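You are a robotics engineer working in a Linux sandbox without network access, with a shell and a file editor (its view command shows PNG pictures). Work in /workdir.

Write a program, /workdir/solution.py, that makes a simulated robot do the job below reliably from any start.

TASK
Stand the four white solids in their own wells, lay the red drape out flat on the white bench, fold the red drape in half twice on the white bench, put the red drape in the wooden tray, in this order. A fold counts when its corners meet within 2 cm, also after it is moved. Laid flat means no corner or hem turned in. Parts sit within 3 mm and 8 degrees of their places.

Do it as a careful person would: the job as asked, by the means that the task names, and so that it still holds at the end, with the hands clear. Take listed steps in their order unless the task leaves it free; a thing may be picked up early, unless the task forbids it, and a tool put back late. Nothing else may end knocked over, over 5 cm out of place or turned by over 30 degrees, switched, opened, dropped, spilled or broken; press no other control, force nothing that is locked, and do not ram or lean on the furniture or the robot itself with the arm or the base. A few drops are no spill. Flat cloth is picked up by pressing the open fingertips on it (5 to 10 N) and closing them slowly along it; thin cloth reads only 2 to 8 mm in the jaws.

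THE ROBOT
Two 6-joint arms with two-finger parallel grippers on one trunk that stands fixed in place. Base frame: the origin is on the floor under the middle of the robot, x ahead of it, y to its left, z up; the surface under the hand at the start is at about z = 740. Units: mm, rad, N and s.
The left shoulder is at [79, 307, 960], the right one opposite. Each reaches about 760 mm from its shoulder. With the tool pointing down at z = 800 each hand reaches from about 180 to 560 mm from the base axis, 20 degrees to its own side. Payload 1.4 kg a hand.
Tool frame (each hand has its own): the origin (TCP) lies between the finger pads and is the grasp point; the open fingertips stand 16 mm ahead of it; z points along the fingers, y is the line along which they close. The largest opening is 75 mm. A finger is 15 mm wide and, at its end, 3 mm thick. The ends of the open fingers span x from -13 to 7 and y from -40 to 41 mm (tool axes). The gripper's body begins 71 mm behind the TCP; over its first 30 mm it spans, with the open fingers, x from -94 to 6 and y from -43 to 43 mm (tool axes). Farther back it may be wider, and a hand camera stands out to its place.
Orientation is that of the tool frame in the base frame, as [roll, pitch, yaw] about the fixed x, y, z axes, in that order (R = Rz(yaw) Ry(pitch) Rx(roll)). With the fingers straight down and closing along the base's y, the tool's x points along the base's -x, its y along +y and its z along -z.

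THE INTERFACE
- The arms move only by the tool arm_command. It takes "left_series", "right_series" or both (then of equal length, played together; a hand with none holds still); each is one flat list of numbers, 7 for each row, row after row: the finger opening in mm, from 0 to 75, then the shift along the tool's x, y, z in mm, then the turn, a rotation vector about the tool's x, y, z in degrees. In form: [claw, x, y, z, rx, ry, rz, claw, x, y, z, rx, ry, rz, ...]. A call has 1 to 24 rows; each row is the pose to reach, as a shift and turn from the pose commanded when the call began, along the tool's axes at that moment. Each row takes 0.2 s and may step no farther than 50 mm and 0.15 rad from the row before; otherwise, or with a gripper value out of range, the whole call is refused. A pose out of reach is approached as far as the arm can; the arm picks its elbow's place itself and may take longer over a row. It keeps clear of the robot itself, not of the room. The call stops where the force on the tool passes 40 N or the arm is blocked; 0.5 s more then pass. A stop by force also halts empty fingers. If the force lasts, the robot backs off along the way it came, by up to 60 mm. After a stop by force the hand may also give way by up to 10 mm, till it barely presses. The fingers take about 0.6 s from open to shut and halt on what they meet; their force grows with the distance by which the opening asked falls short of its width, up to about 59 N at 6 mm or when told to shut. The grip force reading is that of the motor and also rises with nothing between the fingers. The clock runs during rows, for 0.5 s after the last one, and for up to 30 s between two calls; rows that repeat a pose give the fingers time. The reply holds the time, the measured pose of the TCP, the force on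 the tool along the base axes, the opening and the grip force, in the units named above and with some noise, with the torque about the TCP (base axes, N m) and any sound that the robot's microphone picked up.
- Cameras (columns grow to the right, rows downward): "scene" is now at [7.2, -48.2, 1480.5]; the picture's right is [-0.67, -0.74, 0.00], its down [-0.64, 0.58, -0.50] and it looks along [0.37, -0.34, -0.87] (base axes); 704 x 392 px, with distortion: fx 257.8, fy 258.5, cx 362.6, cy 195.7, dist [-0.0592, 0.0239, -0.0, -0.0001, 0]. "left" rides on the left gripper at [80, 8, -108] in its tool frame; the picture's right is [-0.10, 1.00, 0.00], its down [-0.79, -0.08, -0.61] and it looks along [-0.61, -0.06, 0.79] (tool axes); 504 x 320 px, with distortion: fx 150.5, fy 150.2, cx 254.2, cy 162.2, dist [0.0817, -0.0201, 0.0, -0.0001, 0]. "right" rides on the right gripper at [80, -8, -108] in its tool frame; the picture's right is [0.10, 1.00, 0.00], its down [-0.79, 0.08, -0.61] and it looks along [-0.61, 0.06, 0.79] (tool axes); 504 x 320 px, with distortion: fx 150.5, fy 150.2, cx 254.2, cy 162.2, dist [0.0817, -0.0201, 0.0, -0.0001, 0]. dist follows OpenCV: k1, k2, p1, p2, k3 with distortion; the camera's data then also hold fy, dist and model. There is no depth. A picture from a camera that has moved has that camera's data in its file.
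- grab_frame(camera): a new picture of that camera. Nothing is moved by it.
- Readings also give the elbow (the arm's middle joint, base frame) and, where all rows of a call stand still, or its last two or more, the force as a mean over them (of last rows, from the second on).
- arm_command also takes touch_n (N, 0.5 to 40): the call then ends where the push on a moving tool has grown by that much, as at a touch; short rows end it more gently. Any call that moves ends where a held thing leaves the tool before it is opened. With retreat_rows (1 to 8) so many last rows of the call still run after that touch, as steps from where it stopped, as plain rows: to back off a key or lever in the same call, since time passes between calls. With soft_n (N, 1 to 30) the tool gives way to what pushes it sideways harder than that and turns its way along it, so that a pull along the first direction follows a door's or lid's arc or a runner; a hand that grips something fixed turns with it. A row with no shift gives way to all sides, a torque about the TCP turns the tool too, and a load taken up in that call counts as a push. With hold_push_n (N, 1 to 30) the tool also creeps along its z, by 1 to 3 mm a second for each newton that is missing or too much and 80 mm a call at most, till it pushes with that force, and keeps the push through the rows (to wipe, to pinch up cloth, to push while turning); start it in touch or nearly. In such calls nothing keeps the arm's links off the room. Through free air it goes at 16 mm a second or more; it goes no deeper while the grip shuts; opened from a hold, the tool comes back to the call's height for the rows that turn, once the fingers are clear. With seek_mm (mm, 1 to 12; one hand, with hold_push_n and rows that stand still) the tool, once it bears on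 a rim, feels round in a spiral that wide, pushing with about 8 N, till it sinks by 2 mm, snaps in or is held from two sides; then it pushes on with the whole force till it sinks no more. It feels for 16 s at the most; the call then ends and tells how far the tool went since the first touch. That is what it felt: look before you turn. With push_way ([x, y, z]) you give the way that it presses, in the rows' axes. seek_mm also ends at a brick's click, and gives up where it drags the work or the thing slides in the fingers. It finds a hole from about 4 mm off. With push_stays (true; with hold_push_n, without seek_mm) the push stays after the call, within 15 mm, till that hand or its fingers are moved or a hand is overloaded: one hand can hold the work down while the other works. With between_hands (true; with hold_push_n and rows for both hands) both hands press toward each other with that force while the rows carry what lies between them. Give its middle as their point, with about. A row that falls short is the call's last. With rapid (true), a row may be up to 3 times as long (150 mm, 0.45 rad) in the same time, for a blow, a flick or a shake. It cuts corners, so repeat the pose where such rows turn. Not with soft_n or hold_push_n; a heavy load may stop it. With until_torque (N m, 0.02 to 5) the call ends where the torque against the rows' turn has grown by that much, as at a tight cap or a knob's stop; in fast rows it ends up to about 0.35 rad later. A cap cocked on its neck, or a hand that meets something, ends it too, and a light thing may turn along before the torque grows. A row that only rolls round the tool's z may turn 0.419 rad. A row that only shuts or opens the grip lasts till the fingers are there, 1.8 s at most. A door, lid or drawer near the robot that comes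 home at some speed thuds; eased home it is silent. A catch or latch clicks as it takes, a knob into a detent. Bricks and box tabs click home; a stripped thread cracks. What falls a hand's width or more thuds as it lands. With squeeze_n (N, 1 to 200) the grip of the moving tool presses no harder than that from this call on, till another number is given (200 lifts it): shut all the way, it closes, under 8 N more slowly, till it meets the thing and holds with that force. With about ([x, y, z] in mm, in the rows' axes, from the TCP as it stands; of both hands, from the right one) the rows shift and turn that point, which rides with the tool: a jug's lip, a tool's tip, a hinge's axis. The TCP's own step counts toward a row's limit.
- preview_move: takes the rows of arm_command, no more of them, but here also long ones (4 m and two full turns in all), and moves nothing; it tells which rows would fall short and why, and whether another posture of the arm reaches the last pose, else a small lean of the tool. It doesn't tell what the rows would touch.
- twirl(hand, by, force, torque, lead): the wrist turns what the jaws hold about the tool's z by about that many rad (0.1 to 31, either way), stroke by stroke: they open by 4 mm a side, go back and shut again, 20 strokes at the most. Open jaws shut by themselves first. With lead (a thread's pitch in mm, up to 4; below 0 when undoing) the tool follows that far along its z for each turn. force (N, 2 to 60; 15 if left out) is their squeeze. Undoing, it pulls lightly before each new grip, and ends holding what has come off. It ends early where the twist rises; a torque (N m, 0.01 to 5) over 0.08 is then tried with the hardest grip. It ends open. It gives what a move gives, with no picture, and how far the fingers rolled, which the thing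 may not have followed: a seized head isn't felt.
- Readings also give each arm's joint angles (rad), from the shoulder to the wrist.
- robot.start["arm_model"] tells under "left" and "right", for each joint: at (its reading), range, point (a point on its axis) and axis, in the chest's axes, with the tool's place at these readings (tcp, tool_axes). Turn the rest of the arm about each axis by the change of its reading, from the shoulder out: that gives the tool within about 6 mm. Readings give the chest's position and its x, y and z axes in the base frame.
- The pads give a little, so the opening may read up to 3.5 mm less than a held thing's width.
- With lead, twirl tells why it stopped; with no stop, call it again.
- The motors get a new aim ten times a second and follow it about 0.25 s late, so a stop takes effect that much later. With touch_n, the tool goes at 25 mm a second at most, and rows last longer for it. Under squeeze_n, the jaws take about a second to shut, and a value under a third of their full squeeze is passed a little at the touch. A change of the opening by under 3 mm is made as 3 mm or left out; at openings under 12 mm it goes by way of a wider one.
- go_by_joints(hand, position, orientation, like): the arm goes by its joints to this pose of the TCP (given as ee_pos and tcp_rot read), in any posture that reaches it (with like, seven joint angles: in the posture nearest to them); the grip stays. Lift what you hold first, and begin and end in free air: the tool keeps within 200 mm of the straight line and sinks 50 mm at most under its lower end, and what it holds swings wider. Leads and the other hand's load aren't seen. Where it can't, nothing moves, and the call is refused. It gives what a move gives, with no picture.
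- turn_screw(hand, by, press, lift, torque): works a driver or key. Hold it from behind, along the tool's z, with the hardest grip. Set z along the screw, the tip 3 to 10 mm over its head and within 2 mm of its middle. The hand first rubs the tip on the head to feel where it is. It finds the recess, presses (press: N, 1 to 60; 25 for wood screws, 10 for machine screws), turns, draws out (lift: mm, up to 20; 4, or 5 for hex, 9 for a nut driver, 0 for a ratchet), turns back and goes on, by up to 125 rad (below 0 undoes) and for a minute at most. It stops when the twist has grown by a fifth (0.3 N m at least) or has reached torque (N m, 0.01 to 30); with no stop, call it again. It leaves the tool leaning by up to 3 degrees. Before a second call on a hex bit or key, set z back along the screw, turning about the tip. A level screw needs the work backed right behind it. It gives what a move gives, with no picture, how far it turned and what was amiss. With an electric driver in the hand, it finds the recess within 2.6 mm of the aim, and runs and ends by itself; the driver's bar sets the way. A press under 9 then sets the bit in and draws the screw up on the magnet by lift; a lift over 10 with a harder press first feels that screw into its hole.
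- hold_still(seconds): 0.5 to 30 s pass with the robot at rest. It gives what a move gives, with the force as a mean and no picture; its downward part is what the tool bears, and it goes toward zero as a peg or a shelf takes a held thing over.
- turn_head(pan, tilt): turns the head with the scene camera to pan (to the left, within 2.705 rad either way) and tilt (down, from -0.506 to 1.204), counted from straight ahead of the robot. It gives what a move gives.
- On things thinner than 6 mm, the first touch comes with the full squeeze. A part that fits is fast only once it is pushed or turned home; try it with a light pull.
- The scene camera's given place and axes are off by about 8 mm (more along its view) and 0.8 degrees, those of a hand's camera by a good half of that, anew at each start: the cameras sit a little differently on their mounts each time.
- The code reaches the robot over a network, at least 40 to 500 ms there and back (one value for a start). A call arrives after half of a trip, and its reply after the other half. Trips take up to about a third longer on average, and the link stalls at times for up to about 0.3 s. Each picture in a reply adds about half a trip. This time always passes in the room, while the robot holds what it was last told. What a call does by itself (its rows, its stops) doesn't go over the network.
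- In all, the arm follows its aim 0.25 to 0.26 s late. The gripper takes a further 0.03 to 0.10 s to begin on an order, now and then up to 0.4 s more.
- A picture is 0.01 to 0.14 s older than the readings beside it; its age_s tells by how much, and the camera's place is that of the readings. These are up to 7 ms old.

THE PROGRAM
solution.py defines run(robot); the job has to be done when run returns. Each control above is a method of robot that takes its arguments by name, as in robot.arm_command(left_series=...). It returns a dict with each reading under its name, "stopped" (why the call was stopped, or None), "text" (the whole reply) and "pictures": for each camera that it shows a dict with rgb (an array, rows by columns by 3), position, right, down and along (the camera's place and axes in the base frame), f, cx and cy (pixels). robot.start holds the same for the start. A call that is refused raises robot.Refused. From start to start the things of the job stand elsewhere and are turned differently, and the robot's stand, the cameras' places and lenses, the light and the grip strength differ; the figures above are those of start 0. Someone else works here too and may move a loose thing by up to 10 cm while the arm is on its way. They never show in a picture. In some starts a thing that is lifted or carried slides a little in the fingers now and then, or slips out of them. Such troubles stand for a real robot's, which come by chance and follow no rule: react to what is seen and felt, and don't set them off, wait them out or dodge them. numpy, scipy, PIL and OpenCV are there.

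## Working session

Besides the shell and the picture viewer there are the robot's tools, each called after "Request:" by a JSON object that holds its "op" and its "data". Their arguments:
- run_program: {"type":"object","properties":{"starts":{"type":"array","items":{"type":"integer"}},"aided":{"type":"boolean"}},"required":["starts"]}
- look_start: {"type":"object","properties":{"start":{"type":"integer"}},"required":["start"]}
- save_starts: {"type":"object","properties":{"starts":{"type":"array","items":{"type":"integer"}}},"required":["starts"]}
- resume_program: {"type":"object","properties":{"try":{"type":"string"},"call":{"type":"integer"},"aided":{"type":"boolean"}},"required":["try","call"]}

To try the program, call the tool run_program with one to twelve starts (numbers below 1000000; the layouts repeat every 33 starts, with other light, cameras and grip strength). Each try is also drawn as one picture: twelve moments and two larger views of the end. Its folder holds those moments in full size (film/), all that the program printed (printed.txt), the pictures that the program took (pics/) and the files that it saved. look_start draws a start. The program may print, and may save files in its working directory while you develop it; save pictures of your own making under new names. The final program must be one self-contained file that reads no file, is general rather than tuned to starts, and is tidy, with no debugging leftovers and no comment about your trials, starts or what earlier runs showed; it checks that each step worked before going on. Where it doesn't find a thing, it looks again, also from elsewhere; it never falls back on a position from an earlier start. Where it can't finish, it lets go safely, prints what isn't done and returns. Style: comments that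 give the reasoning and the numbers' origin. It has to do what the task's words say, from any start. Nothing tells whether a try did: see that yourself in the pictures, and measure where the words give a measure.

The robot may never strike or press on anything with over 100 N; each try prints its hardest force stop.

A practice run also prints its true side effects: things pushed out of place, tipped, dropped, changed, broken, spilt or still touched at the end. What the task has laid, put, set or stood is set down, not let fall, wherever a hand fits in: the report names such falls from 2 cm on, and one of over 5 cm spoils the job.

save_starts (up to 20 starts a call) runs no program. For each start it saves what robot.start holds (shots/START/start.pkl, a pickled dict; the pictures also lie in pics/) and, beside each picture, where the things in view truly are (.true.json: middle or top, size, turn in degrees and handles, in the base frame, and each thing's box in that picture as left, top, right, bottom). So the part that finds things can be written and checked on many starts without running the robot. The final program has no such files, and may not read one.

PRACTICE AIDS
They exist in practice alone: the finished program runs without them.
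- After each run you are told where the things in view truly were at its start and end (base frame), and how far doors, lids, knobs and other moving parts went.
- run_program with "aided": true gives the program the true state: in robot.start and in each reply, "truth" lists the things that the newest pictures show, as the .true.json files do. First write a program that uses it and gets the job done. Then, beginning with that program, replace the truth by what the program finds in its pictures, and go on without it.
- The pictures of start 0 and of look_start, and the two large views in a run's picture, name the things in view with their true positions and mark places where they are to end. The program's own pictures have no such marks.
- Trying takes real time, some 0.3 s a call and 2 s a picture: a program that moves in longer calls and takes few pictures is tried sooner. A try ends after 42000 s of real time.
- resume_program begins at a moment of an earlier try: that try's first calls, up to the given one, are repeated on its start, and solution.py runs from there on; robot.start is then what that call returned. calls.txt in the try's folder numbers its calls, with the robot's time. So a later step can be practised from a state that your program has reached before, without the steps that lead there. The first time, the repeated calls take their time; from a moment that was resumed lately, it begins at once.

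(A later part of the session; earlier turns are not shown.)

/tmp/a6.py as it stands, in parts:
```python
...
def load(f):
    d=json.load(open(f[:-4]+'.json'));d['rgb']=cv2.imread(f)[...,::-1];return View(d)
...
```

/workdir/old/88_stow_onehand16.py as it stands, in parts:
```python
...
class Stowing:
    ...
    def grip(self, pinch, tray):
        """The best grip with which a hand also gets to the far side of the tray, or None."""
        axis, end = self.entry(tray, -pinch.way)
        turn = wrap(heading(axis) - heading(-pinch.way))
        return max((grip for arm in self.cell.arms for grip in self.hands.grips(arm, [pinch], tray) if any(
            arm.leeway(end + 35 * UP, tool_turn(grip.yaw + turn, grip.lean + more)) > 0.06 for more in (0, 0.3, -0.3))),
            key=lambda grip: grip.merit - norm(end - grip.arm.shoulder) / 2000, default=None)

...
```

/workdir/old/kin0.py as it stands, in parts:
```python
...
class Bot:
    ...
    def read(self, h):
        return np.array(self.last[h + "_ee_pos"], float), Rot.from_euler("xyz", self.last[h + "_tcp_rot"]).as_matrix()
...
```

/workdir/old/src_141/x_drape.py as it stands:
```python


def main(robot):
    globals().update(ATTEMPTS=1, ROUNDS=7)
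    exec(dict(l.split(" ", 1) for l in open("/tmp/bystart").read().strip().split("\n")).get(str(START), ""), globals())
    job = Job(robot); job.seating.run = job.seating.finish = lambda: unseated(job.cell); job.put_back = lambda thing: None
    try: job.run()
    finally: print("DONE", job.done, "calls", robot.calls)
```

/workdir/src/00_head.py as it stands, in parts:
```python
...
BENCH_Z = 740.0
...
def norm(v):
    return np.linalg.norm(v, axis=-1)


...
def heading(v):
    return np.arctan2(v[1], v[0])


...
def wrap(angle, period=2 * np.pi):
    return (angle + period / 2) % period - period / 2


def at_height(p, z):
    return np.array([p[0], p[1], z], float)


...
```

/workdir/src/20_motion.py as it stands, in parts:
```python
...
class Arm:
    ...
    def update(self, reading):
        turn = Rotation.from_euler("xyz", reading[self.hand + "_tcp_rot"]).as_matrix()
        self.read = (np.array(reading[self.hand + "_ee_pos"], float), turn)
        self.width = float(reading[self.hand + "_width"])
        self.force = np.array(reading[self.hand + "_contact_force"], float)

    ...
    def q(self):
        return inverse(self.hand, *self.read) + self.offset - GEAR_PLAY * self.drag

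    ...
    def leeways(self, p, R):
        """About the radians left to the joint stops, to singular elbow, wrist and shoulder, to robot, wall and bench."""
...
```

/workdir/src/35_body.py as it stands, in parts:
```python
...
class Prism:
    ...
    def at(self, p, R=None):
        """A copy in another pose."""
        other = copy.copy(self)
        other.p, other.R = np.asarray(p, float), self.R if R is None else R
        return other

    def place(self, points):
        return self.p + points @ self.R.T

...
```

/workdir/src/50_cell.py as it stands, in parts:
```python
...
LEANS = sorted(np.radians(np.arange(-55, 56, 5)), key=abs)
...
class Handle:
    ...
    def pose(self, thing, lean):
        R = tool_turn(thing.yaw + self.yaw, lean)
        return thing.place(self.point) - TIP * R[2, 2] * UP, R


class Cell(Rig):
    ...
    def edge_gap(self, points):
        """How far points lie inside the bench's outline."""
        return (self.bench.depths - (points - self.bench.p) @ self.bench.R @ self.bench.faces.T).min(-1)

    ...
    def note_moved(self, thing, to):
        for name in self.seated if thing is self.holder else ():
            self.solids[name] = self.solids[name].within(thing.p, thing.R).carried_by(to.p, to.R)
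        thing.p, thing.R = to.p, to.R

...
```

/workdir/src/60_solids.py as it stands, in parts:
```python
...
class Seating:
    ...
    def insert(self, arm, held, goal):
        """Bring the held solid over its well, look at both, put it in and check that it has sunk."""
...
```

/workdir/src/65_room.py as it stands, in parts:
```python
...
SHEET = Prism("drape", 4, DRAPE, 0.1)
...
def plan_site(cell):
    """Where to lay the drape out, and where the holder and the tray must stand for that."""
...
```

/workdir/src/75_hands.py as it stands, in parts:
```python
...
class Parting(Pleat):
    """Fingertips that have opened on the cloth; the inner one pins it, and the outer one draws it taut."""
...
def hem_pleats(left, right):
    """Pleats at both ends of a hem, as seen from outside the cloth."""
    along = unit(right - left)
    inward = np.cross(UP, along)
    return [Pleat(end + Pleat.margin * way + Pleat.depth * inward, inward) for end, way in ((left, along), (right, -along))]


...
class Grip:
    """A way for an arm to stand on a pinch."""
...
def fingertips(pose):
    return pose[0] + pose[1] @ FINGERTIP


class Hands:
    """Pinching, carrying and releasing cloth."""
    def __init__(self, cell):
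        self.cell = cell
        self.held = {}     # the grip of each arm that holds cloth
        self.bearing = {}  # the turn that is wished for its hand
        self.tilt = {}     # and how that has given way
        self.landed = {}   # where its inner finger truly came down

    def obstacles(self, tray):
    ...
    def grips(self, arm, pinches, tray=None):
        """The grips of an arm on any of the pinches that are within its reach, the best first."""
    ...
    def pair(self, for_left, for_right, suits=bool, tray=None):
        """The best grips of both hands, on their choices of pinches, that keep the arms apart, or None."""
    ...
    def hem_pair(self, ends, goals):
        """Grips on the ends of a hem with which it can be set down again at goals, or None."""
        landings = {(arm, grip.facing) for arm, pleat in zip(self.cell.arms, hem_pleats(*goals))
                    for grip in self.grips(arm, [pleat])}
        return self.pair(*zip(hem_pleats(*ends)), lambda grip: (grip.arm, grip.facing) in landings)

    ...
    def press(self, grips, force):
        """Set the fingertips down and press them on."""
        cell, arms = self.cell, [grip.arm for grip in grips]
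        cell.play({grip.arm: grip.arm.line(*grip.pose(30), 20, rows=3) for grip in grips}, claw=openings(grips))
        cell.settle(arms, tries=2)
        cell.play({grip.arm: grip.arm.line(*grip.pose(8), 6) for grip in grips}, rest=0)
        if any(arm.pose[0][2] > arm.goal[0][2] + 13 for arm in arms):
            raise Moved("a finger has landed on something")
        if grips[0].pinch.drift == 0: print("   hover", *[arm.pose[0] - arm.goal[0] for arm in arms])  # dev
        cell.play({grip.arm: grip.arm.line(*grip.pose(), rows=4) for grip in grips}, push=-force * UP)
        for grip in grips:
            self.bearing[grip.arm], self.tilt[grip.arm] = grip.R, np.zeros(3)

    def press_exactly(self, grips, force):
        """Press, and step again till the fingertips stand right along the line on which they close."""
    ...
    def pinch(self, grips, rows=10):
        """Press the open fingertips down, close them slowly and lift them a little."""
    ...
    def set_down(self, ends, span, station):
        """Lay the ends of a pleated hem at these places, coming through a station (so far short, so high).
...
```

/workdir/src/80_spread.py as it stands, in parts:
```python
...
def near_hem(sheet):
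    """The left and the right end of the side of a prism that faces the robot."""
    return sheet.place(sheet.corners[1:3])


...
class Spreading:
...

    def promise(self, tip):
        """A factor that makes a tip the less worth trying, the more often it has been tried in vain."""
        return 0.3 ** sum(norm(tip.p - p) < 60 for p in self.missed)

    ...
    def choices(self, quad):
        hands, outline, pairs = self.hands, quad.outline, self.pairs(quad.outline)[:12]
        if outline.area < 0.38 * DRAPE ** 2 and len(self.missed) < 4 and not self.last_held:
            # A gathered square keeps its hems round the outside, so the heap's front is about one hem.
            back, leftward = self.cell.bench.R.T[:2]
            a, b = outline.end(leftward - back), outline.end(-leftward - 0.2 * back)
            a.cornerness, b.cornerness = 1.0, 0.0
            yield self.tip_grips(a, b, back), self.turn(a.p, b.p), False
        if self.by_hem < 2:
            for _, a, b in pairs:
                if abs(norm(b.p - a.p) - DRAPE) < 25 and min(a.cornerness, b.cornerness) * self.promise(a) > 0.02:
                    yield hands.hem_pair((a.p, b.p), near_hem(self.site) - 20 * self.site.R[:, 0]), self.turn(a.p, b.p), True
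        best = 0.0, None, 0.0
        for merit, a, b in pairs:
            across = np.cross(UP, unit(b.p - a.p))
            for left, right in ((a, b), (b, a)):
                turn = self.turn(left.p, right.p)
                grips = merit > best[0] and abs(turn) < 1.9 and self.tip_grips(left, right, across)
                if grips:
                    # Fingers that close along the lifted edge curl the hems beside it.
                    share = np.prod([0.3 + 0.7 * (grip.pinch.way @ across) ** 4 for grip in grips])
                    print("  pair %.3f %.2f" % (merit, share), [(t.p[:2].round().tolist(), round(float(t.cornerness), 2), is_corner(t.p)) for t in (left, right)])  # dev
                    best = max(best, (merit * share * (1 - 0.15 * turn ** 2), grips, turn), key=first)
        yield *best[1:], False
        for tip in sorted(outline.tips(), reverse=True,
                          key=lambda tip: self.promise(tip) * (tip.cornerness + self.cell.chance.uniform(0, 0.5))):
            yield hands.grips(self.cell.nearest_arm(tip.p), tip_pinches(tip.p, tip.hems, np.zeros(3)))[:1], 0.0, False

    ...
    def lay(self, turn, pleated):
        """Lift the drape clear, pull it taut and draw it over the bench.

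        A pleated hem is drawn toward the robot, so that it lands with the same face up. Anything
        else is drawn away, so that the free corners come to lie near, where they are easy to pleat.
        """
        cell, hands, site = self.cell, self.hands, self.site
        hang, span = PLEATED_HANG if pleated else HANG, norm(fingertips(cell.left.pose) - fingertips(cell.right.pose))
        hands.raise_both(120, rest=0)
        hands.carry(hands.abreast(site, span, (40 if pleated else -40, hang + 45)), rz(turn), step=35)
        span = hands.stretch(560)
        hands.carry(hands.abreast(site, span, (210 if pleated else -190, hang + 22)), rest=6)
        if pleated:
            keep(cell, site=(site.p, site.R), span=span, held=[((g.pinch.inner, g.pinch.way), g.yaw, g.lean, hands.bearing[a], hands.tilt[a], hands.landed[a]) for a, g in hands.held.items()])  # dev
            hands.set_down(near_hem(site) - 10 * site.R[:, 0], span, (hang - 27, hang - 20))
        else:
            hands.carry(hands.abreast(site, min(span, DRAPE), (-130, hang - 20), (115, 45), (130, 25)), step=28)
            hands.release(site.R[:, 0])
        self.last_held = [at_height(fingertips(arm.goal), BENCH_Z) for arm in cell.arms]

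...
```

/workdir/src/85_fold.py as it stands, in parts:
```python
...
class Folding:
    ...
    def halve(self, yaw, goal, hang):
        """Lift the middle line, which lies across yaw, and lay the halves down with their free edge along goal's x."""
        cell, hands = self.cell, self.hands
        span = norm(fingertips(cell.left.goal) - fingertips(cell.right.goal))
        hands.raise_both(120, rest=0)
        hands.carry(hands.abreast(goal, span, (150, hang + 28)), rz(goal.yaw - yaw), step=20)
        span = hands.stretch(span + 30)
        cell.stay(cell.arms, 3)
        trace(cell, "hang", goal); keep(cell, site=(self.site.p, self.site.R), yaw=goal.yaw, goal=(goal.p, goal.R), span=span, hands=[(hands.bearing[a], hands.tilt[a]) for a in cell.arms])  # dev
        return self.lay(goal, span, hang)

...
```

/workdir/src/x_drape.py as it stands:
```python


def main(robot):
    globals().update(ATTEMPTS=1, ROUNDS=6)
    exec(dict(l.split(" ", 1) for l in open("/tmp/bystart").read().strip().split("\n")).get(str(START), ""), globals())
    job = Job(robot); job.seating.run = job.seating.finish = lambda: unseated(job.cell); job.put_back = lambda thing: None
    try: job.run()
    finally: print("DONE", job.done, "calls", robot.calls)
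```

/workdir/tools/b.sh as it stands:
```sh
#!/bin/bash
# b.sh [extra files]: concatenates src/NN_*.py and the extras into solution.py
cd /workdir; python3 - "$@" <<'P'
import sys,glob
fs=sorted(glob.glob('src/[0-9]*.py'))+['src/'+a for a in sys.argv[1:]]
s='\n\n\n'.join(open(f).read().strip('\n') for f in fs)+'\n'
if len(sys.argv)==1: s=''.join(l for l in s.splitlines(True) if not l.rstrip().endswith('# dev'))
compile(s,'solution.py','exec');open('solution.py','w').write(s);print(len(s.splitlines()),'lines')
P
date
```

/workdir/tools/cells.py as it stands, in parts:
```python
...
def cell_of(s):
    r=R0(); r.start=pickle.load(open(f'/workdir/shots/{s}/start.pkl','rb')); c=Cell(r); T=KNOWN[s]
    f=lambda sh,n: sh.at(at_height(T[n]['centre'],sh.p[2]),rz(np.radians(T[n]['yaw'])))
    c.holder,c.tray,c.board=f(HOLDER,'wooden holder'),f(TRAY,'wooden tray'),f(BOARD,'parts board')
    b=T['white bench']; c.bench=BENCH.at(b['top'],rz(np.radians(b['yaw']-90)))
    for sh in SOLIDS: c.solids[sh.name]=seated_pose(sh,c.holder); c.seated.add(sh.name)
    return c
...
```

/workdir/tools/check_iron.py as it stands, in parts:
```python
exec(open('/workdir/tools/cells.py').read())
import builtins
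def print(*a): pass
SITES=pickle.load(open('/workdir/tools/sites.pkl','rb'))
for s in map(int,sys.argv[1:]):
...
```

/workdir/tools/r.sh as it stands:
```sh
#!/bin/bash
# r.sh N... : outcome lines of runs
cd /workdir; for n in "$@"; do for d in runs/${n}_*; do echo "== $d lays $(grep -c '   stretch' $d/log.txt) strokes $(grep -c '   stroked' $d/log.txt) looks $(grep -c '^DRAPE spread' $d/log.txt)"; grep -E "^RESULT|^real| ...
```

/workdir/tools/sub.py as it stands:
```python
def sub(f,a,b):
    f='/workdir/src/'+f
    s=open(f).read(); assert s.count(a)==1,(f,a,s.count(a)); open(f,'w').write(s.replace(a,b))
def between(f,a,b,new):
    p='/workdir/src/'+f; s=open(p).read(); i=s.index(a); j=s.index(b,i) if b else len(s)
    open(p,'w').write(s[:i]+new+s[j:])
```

```bash
cd /workdir; cat > /tmp/q.py <<'E'
exec(open('/workdir/tools/cells.py').read())
import builtins
def print(*a): pass
SITES=pickle.load(open('/workdir/tools/sites.pkl','rb'))
for s in (0,4,7,12,16,20,24,30):
    c=cell_of(s); h=Hands(c)
    for a in c.arms: a.wall = c.bench.R[:, 0], c.bench.R[:, 0] @ c.bench.p + c.bench.across / 2
    site=SHEET.at(*SITES[s][:2])
    for k,g in zip((c.holder,c.tray),SITES[s][2]): c.note_moved(k,k.at(*g))
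    cs=site.place(site.corners[:4]); msg=[s,cs[1,:2].round(),cs[2,:2].round(),'edge',c.edge_gap(cs).round(),'reach',norm((cs - np.repeat([c.left.shoulder, c.right.shoulder], 2, 0))[:, :2]).round()]
    for d in (-10,0,10,20):
        ps=[[Parting(p.inner,p.way)] for p in hem_pleats(*(near_hem(site)+d*site.R[:,0]))]
        msg+=['|',d]+[['%d %.2f %d'%(g.facing,g.merit,np.degrees(g.lean)) for g in h.grips(a,p)[:1]] for a,p in zip(c.arms,ps)]+[bool(h.pair(*ps))]
    builtins.print(*msg,flush=True)
p=Parting(*(lambda q:(q.inner,q.way))(hem_pleats(*(near_hem(site)-10*site.R[:,0]))[0]))
for flip in (0,np.pi):
  for lean in LEANS[:7]:
    az=heading(p.p-c.left.shoulder); g=Grip(c.left,p,az+wrap(p.yaw+flip-az),lean); builtins.print(flip,np.degrees(lean).round(),c.left.leeways(*g.pose()))
E
python3 /tmp/q.py; grep -n "LEANS =" src/*.py; sed -n '/def ease/,/return/p' src/50_cell.py
```

```text
0 [196. -70.] [ 230. -464.] edge [286.  32. 285.  91.] reach [627. 395. 237. 579.] | -10 [] ['1 0.42 0'] False | 0 ['1 0.19 -5'] ['1 0.42 0'] True | 10 ['1 0.44 0'] ['1 0.42 0'] True | 20 ['1 0.44 0'] ['1 0.42 0'] True
4 [ 198. -180.] [ 300. -562.] edge [259.  62. 265.  79.] reach [643. 500. 355. 642.] | -10 [] ['1 0.43 0'] False | 0 ['1 0.15 14'] ['1 0.43 0'] True | 10 ['1 0.43 14'] ['1 0.43 0'] True | 20 ['1 0.43 14'] ['1 0.43 0'] True
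7 [196. -70.] [ 230. -464.] edge [287.  33. 335.  91.] reach [627. 395. 237. 579.] | -10 [] ['1 0.42 0'] False | 0 ['1 0.19 -5'] ['1 0.42 0'] True | 10 ['1 0.44 0'] ['1 0.42 0'] True | 20 ['1 0.44 0'] ['1 0.42 0'] True
12 [ 198. -170.] [ 300. -552.] edge [252.  55. 272.  86.] reach [637. 490. 348. 640.] | -10 [] ['1 0.43 0'] False | 0 ['1 0.15 14'] ['1 0.43 0'] True | 10 ['1 0.43 14'] ['1 0.43 0'] True | 20 ['1 0.43 14'] ['1 0.43 0'] True
16 [203. -82.] [ 202. -478.] edge [316.  46. 306.  76.] reach [660. 408. 228. 566.] | -10 [] ['1 0.42 -5'] False | 0 ['1 0.19 0'] ['1 0.42 0'] True | 10 ['1 0.44 0'] ['1 0.42 0'] True | 20 ['1 0.44 0'] ['1 0.42 0'] True
20 [ 196. -110.] [ 230. -504.] edge [314.  60. 257.  63.] reach [649. 432. 266. 589.] | -10 [] ['1 0.43 0'] False | 0 ['1 0.17 0'] ['1 0.43 0'] True | 10 ['1 0.44 5'] ['1 0.43 0'] True | 20 ['1 0.44 5'] ['1 0.43 0'] True
24 [ 198. -180.] [ 300. -562.] edge [259.  61. 277.  79.] reach [643. 500. 355. 642.] | -10 [] ['1 0.43 0'] False | 0 ['1 0.15 14'] ['1 0.43 0'] True | 10 ['1 0.43 14'] ['1 0.43 0'] True | 20 ['1 0.43 14'] ['1 0.43 0'] True
30 [ 191. -120.] [ 260. -509.] edge [256.  64. 292.  66.] reach [628. 440. 289. 605.] | -10 [] ['1 0.43 0'] False | 0 ['1 0.06 0'] ['1 0.43 0'] True | 10 ['1 0.35 5'] ['1 0.43 0'] True | 20 ['1 0.44 5'] ['1 0.43 0'] True
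0 0.0 [ 1.84  1.24  1.45  0.82  1.53 -0.86  0.51  1.24  1.24 -0.17  2.42  0.82]
0 -5.0 [ 1.85  1.3   1.32  0.97  1.51 -0.86  0.57  1.22  1.19 -0.18  2.47  0.73]
0 5.0 [ 1.83  1.18  1.43  0.65  1.53 -0.87  0.44  1.24  1.3  -0.16  2.38  0.92]
0 -10.0 [ 1.86  1.35  1.2   1.13  1.49 -0.85  0.63  1.2   1.14 -0.19  2.52  0.63]
0 10.0 [ 1.83  1.1   1.27  0.49  1.51 -0.88  0.36  1.22  1.35 -0.15  2.34  1.02]
0 -15.0 [ 1.87  1.38  1.09  1.29  1.46 -0.85  0.69  1.18  1.1  -0.19  2.58  0.52]
0 15.0 [ 1.82  1.01  1.09  0.31  1.5  -0.89  0.27  1.21  1.4  -0.14  2.3   1.1 ]
3.141592653589793 0.0 [ 1.8   0.9   0.89  0.48  1.53  1.88  0.17  1.24  1.53 -0.05  2.36  0.82]
3.141592653589793 -5.0 [ 1.8   0.73  0.57  0.24  1.53  1.88  0.01  1.24  1.58 -0.04  2.34  0.73]
3.141592653589793 5.0 [ 1.81  1.02  1.11  0.67  1.51  1.87  0.28  1.22  1.48 -0.06  2.39  0.92]
3.141592653589793 -10.0 [ 1.79  0.54  0.21 -0.02  1.52  1.89 -0.3   1.23  1.63 -0.06  2.31  0.63]
3.141592653589793 10.0 [ 1.82  1.11  1.29  0.84  1.49  1.87  0.37  1.21  1.43 -0.07  2.42  1.02]
3.141592653589793 -15.0 [ 1.79  0.52  0.21 -0.09  1.5   1.9  -0.5   1.22  1.68 -0.1   2.29  0.52]
3.141592653589793 15.0 [ 1.82  1.19  1.45  1.    1.47  1.87  0.45  1.19  1.37 -0.07  2.46  1.1 ]
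src/50_cell.py:3:LEANS = sorted(np.radians(np.arange(-55, 56, 5)), key=abs)
    def ease(self, arm, p, R, balls, obstacles):
        """The least margin of a pose and of the way up from it: 0 for none, near 1 for ample."""
        if R[2, 2] > -0.4 or norm(p - arm.shoulder) > 780:
            return -9.0
```

```bash
cd /workdir; python3 - <<'E'
import sys; sys.path.insert(0,'tools')
from sub import *
f='80_spread.py'
sub(f,'hands.set_down(near_hem(site) - 10 * site.R[:, 0], span','hands.set_down(self.landing(), span')
sub(f,'near_hem(self.site) - 20 * self.site.R[:, 0])','self.landing())')
sub(f,'''    def promise(''','''    def landing(self):
        """Where the ends of a pleated hem are laid; it has to be drawn a little to come taut."""
        return near_hem(self.site) - 10 * self.site.R[:, 0]

    def promise(''')
sub(f,'hands.tilt[a], hands.landed[a])','hands.tilt[a])')
f='75_hands.py'
sub(f,'for grip in self.grips(arm, [pleat])}','for grip in self.grips(arm, [Parting(pleat.inner, pleat.way)])}')
sub(f,'''        self.landed = {}   # where its inner finger truly came down
''','')
sub(f,'''        for grip in grips:
            self.held[grip.arm] = grip
            self.landed[grip.arm] = at_height(fingertips(grip.arm.pose) + grip.pinch.inner - grip.pinch.p, BENCH_Z)
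''','''        self.held.update({grip.arm: grip for grip in grips})
''')
E
cat > tools/mk_sites.py <<'E'
exec(open('/workdir/tools/cells.py').read())
def print(*a): pass
out={}
for s in map(int,sys.argv[2:]):
    c=cell_of(s)
    for a in c.arms: a.wall = c.bench.R[:, 0], c.bench.R[:, 0] @ c.bench.p + c.bench.across / 2
    try:
        site,goals=plan_site(c); out[s]=(site.p,site.R,[(goals[k].p,goals[k].R) for k in (c.holder,c.tray)])
    except Failed as e: __builtins__.print(s,e)
pickle.dump(out,open(sys.argv[1],'wb'))
E
(timeout 400 python3 tools/mk_sites.py /tmp/s1.pkl $(seq 0 2 32) &) ; timeout 400 python3 tools/mk_sites.py /tmp/s2.pkl $(seq 1 2 32); sleep 25; python3 - <<'E'
import pickle
d={**pickle.load(open('/tmp/s1.pkl','rb')),**pickle.load(open('/tmp/s2.pkl','rb'))}; print(len(d)); pickle.dump(d,open('/workdir/tools/sites.pkl','wb'))
E
python3 tools/check_iron.py $(seq 0 32) | awk '{print $1,$2,$3,$4,$5, $(NF-3),$(NF-2),$(NF-1),$NF, /NONE/?"some NONE":""}'
```

```text
0 [ 410. -250.] 5 -15 set None False 
1 [430. 150.] -5 | set [0. 0.] True 
2 [430. 180.] -5 | set [0. 0.] True 
3 [420. 90.] 0 | set [0. 0.] True 
4 [ 440. -320.] 15 45 set None False some NONE
5 [440. 70.] -5 | set [0. 0.] True 
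6 [420. 80.] 0 | set [0. 0.] True 
7 [ 410. -250.] 5 -15 set None False 
8 [430. 150.] -5 | set [0. 0.] True 
9 [420. 90.] 0 | set [0. 0.] True 
10 [430. 140.] -5 | set [0. 0.] True 
11 [430. 170.] -5 | set [0. 0.] True 
12 [ 440. -310.] 15 40 set None False 
13 [440. 130.] -5 | set [0. 0.] True 
14 [420. 60.] 0 | set [0. 0.] True 
15 [440. 90.] -5 | set [0. 0.] True 
16 [ 400. -280.] 0 -5 set None False 
17 [430. 150.] -5 | set [0. 0.] True 
18 [420. 120.] 0 | set [0. 0.] True 
19 [420. 130.] 0 | set [0. 0.] True 
20 [ 410. -290.] 5 -25 set None False 
21 [420. 140.] 0 | set [0. 0.] True 
22 [450. 60.] -5 | set [0. 0.] True 
23 [440. 110.] -5 | set [0. 0.] True 
24 [ 440. -320.] 15 45 set None False some NONE
25 [430. 180.] -5 | set [0. 0.] True 
26 [420. 110.] 0 | set [0. 0.] True 
27 [430. 180.] -5 | set [0. 0.] True 
28 [430. 180.] -5 | set [0. 0.] True 
29 [420. 110.] 0 | set [0. 0.] True 
30 [ 420. -280.] 10 35 set None False some NONE
31 [430. 60.] -5 | set [0. 0.] True 
32 [430. 50.] -5 | set [0. 0.] True Traceback (most recent call last):
  File "<stdin>", line 2, in <module>
FileNotFoundError: [Errno 2] No such file or directory: '/tmp/s1.pkl'
```

```bash
cd /workdir; pkill -f mk_sites; echo "0 pass" > /tmp/bystart; tools/b.sh x_dev.py x_drape.py
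```

```text
3105 lines
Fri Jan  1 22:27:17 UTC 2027
```

Request:
{"op": "run_program", "data": {"starts": [20,3,4,2,13,22], "aided": true}}

```text
start 20: the program ran to its end; ended at 496 s after 231 calls; force stops 0; side effects: drape tray was pushed out of place; picture: runs/142_start20/film.png
truly, at the start (base frame, mm): wooden holder middle [631.0, -84.0, 752.0], turned 132.0 degrees; white cube middle [442.0, 113.0, 770.0], turned -123.0 degrees; white cylinder middle [521.0, 65.0, 783.0], turned -149.0 degrees; white six-sided prism middle [581.0, 191.0, 775.0], turned 76.0 degrees; white ball middle [487.0, 184.0, 774.0], turned -123.0 degrees; red drape middle [388.0, -148.0, 759.0], its own corners [[426.0, -140.0, 741.0], [390.0, -20.0, 741.0], [356.0, -201.0, 741.0], [439.0, -264.0, 741.0]], 23% lying open; white bench top [450.0, -252.0, 740.0], turned 45.0 degrees; wooden tray middle [120.0, -465.0, 754.0], turned -136.0 degrees; parts board middle [498.0, 127.0, 747.0], turned -123.0 degrees
truly, at the end (base frame, mm): wooden holder middle [707.0, -20.0, 752.0], turned 136.0 degrees; white cube middle [442.0, 113.0, 770.0], turned -123.0 degrees; white cylinder middle [521.0, 65.0, 783.0], turned -149.0 degrees; white six-sided prism middle [581.0, 191.0, 775.0], turned 76.0 degrees; white ball middle [487.0, 184.0, 774.0], turned -123.0 degrees; red drape middle [447.0, -274.0, 743.0], its own corners [[279.0, -104.0, 764.0], [271.0, -462.0, 755.0], [558.0, -470.0, 750.0], [553.0, -84.0, 742.0]], 80% lying open; white bench top [450.0, -252.0, 740.0], turned 45.0 degrees; wooden tray middle [-35.0, -411.0, 754.0], turned -136.0 degrees

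start 3: the program ran to its end; ended at 438 s after 185 calls; force stops 0; side effects: none; picture: runs/142_start3/film.png
truly, at the start (base frame, mm): wooden holder middle [518.0, 488.0, 752.0], turned 123.0 degrees; white cube middle [228.0, 381.0, 770.0], turned -77.0 degrees; white cylinder middle [336.0, 376.0, 783.0], turned 109.0 degrees; white six-sided prism middle [278.0, 503.0, 779.0], turned -68.0 degrees; white ball middle [209.0, 463.0, 774.0], turned -77.0 degrees; red drape middle [380.0, 122.0, 759.0], its own corners [[412.0, 154.0, 741.0], [303.0, 226.0, 741.0], [370.0, 54.0, 741.0], [491.0, 42.0, 741.0]], 25% lying open; white bench top [496.0, 140.0, 740.0], turned 90.0 degrees; drape tray top [343.0, -281.0, 745.0], turned -92.0 degrees; parts board middle [257.0, 431.0, 747.0], turned -77.0 degrees; wooden tray middle [343.0, -281.0, 754.0], turned -92.0 degrees
truly, at the end (base frame, mm): wooden holder middle [518.0, 488.0, 752.0], turned 123.0 degrees; white cube middle [228.0, 381.0, 770.0], turned -77.0 degrees; white cylinder middle [336.0, 376.0, 783.0], turned 109.0 degrees; white six-sided prism middle [278.0, 503.0, 779.0], turned -68.0 degrees; white ball middle [209.0, 463.0, 774.0], turned -77.0 degrees; red drape middle [409.0, 89.0, 743.0], its own corners [[242.0, 314.0, 741.0], [625.0, 243.0, 741.0], [546.0, -139.0, 750.0], [350.0, -58.0, 742.0]], 83% lying open; white bench top [496.0, 140.0, 740.0], turned 90.0 degrees; drape tray top [343.0, -281.0, 745.0], turned -92.0 degrees; parts board middle [257.0, 431.0, 747.0], turned -77.0 degrees

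start 4: the program ran to its end; ended at 240 s after 125 calls; force stops 0; side effects: none; picture: runs/142_start4/film.png
truly, at the start (base frame, mm): wooden holder middle [675.0, -124.0, 752.0], turned -144.0 degrees; white cube middle [500.0, 125.0, 770.0], turned -140.0 degrees; white cylinder middle [552.0, 65.0, 783.0], turned -140.0 degrees; white six-sided prism middle [616.0, 119.0, 779.0], turned -140.0 degrees; white ball middle [564.0, 180.0, 774.0], turned -140.0 degrees; red drape middle [442.0, -210.0, 760.0], its own corners [[471.0, -201.0, 743.0], [428.0, -83.0, 741.0], [404.0, -267.0, 741.0], [458.0, -322.0, 741.0]], 24% lying open; white bench top [485.0, -287.0, 740.0], turned 45.0 degrees; wooden tray middle [97.0, -487.0, 754.0], turned -133.0 degrees
truly, at the end (base frame, mm): wooden holder middle [755.0, -114.0, 752.0], turned -142.0 degrees; white cube middle [500.0, 125.0, 770.0], turned -140.0 degrees; white cylinder middle [552.0, 65.0, 783.0], turned -140.0 degrees; white six-sided prism middle [616.0, 119.0, 779.0], turned -140.0 degrees; white ball middle [564.0, 180.0, 774.0], turned -140.0 degrees; red drape middle [444.0, -211.0, 758.0], its own corners [[471.0, -200.0, 742.0], [428.0, -84.0, 741.0], [404.0, -267.0, 741.0], [457.0, -325.0, 741.0]], 24% lying open; white bench top [485.0, -287.0, 740.0], turned 45.0 degrees; drape tray top [97.0, -487.0, 745.0], turned -133.0 degrees; wooden tray middle [97.0, -487.0, 754.0], turned -133.0 degrees

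start 2: the program ran to its end; ended at 392 s after 181 calls; force stops 0; side effects: drape tray was pushed out of place; picture: runs/142_start2/film.png
truly, at the start (base frame, mm): wooden holder middle [477.0, 643.0, 752.0], turned 172.0 degrees; white cube middle [232.0, 491.0, 770.0], turned -103.0 degrees; white cylinder middle [347.0, 537.0, 780.0], turned -168.0 degrees; white six-sided prism middle [307.0, 627.0, 776.0], turned 104.0 degrees; white ball middle [220.0, 584.0, 774.0], turned -98.0 degrees; red drape middle [452.0, 211.0, 764.0], its own corners [[482.0, 237.0, 741.0], [381.0, 309.0, 741.0], [442.0, 174.0, 742.0], [541.0, 133.0, 741.0]], 22% lying open; white bench top [496.0, 240.0, 740.0], turned 90.0 degrees; drape tray top [363.0, -4.0, 745.0], turned -81.0 degrees; wooden tray middle [363.0, -4.0, 754.0], turned -81.0 degrees; parts board middle [254.0, 537.0, 747.0], turned -98.0 degrees
truly, at the end (base frame, mm): wooden holder middle [477.0, 643.0, 752.0], turned 172.0 degrees; white cube middle [232.0, 491.0, 770.0], turned -103.0 degrees; white cylinder middle [347.0, 537.0, 780.0], turned -168.0 degrees; white six-sided prism middle [307.0, 627.0, 776.0], turned 104.0 degrees; white ball middle [220.0, 584.0, 774.0], turned -98.0 degrees; red drape middle [425.0, 198.0, 742.0], its own corners [[652.0, 347.0, 748.0], [301.0, 417.0, 741.0], [243.0, 38.0, 741.0], [571.0, -34.0, 741.0]], 91% lying open; white bench top [496.0, 240.0, 740.0], turned 90.0 degrees; drape tray top [348.0, -189.0, 745.0], turned -81.0 degrees; parts board middle [254.0, 537.0, 747.0], turned -98.0 degrees

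start 13: the program ran to its end; ended at 402 s after 190 calls; force stops 0; side effects: none; picture: runs/142_start13/film.png
truly, at the start (base frame, mm): wooden holder middle [520.0, 469.0, 752.0], turned -16.0 degrees; white cube middle [220.0, 420.0, 770.0], turned -90.0 degrees; white cylinder middle [300.0, 421.0, 783.0], turned -90.0 degrees; white six-sided prism middle [321.0, 556.0, 776.0], turned -94.0 degrees; white ball middle [219.0, 504.0, 774.0], turned -90.0 degrees; red drape middle [450.0, 168.0, 758.0], its own corners [[489.0, 214.0, 741.0], [359.0, 281.0, 741.0], [456.0, 122.0, 743.0], [552.0, 99.0, 741.0]], 24% lying open; drape tray top [337.0, -213.0, 745.0], turned -81.0 degrees; parts board middle [259.0, 462.0, 747.0], turned -90.0 degrees; wooden tray middle [337.0, -213.0, 754.0], turned -81.0 degrees
truly, at the end (base frame, mm): wooden holder middle [520.0, 469.0, 752.0], turned -16.0 degrees; white cube middle [220.0, 420.0, 770.0], turned -90.0 degrees; white cylinder middle [300.0, 421.0, 783.0], turned -90.0 degrees; white six-sided prism middle [321.0, 556.0, 776.0], turned -94.0 degrees; white ball middle [219.0, 504.0, 774.0], turned -90.0 degrees; red drape middle [492.0, 140.0, 743.0], its own corners [[373.0, 366.0, 742.0], [653.0, 292.0, 746.0], [635.0, -71.0, 741.0], [278.0, -12.0, 741.0]], 79% lying open; white bench top [496.0, 140.0, 740.0], turned 90.0 degrees; drape tray top [338.0, -264.0, 745.0], turned -81.0 degrees; parts board middle [259.0, 462.0, 747.0], turned -90.0 degrees

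start 22: the program ran to its end; ended at 492 s after 216 calls; force stops 0; side effects: drape tray was pushed out of place; picture: runs/142_start22/film.png
truly, at the start (base frame, mm): wooden holder middle [509.0, 375.0, 752.0], turned 46.0 degrees; white cube middle [259.0, 423.0, 770.0], turned -74.0 degrees; white cylinder middle [346.0, 413.0, 783.0], turned -16.0 degrees; white six-sided prism middle [315.0, 492.0, 779.0], turned 1.0 degrees; white ball middle [216.0, 537.0, 772.0], turned 27.0 degrees; red drape middle [343.0, 108.0, 761.0], its own corners [[361.0, 133.0, 741.0], [255.0, 196.0, 741.0], [350.0, 43.0, 741.0], [438.0, 59.0, 741.0]], 20% lying open; white bench top [496.0, 140.0, 740.0], turned 90.0 degrees; drape tray top [378.0, -130.0, 745.0], turned -105.0 degrees; parts board middle [286.0, 475.0, 747.0], turned -74.0 degrees; wooden tray middle [378.0, -130.0, 754.0], turned -105.0 degrees
truly, at the end (base frame, mm): wooden holder middle [509.0, 375.0, 752.0], turned 46.0 degrees; white cube middle [259.0, 423.0, 770.0], turned -74.0 degrees; white cylinder middle [346.0, 413.0, 783.0], turned -16.0 degrees; white six-sided prism middle [315.0, 492.0, 779.0], turned 1.0 degrees; white ball middle [216.0, 537.0, 772.0], turned 27.0 degrees; red drape middle [514.0, 21.0, 746.0], its own corners [[631.0, 164.0, 784.0], [370.0, 137.0, 742.0], [371.0, -182.0, 748.0], [607.0, -125.0, 754.0]], 68% lying open; white bench top [496.0, 140.0, 740.0], turned 90.0 degrees; drape tray top [296.0, -339.0, 745.0], turned -90.0 degrees; parts board middle [286.0, 475.0, 747.0], turned -74.0 degrees; wooden tray middle [296.0, -339.0, 754.0], turned -90.0 degrees
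```

```bash
cd /workdir; tools/r.sh 142
```

```text
== runs/142_start13 lays 3 strokes 0 looks 6
Taking the drape anew: the fingers got no cloth.
 ! left hand out of reach, approached as far as the arm can: row 3 (row 3: the arm would meet the other arm; short by 12.0 mm and 0.0 rad) [
Letting go where the hands are: left hand out of reach, approached as far as the arm can: row 3 (row 3: the arm would meet the other arm; sh
Giving this up: the drape would not lie flat.
DONE 1 calls 190
real 768
== runs/142_start2 lays 3 strokes 0 looks 6
Giving this up: the drape would not lie flat.
DONE 1 calls 181
real 816
== runs/142_start20 lays 5 strokes 0 looks 6
Giving this up: the drape would not lie flat.
DONE 1 calls 231
real 1012
== runs/142_start22 lays 6 strokes 0 looks 6
Giving this up: the drape would not lie flat.
DONE 1 calls 216
real 1035
== runs/142_start3 lays 5 strokes 0 looks 6
Giving this up: the drape would not lie flat.
DONE 1 calls 185
real 1043
== runs/142_start4 lays 0 strokes 0 looks 0
Giving this up: the holder could not be shifted.
DONE 1 calls 125
real 274
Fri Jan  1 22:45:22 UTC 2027
```

```bash
cd /workdir && ls src && wc -l src/* && ls runs | tail -8
```

```text
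00_head.py
10_kin.py
20_motion.py
30_view.py
35_body.py
40_calib.py
45_find_solids.py
50_cell.py
60_solids.py
65_room.py
70_see_drape.py
75_hands.py
80_spread.py
85_fold.py
88_stow.py
90_job.py
x_dev.py
x_drape.py
x_full.py
x_job.py
x_run.py
    79 src/00_head.py
   124 src/10_kin.py
   311 src/20_motion.py
   150 src/30_view.py
   189 src/35_body.py
   117 src/40_calib.py
   164 src/45_find_solids.py
   288 src/50_cell.py
   314 src/60_solids.py
    91 src/65_room.py
   153 src/70_see_drape.py
   464 src/75_hands.py
   187 src/80_spread.py
   137 src/85_fold.py
   114 src/88_stow.py
    83 src/90_job.py
   100 src/x_dev.py
     8 src/x_drape.py
     7 src/x_full.py
    19 src/x_job.py
     6 src/x_run.py
  3105 total
140_start5
141_start5
142_start13
142_start2
142_start20
142_start22
142_start3
142_start4
```

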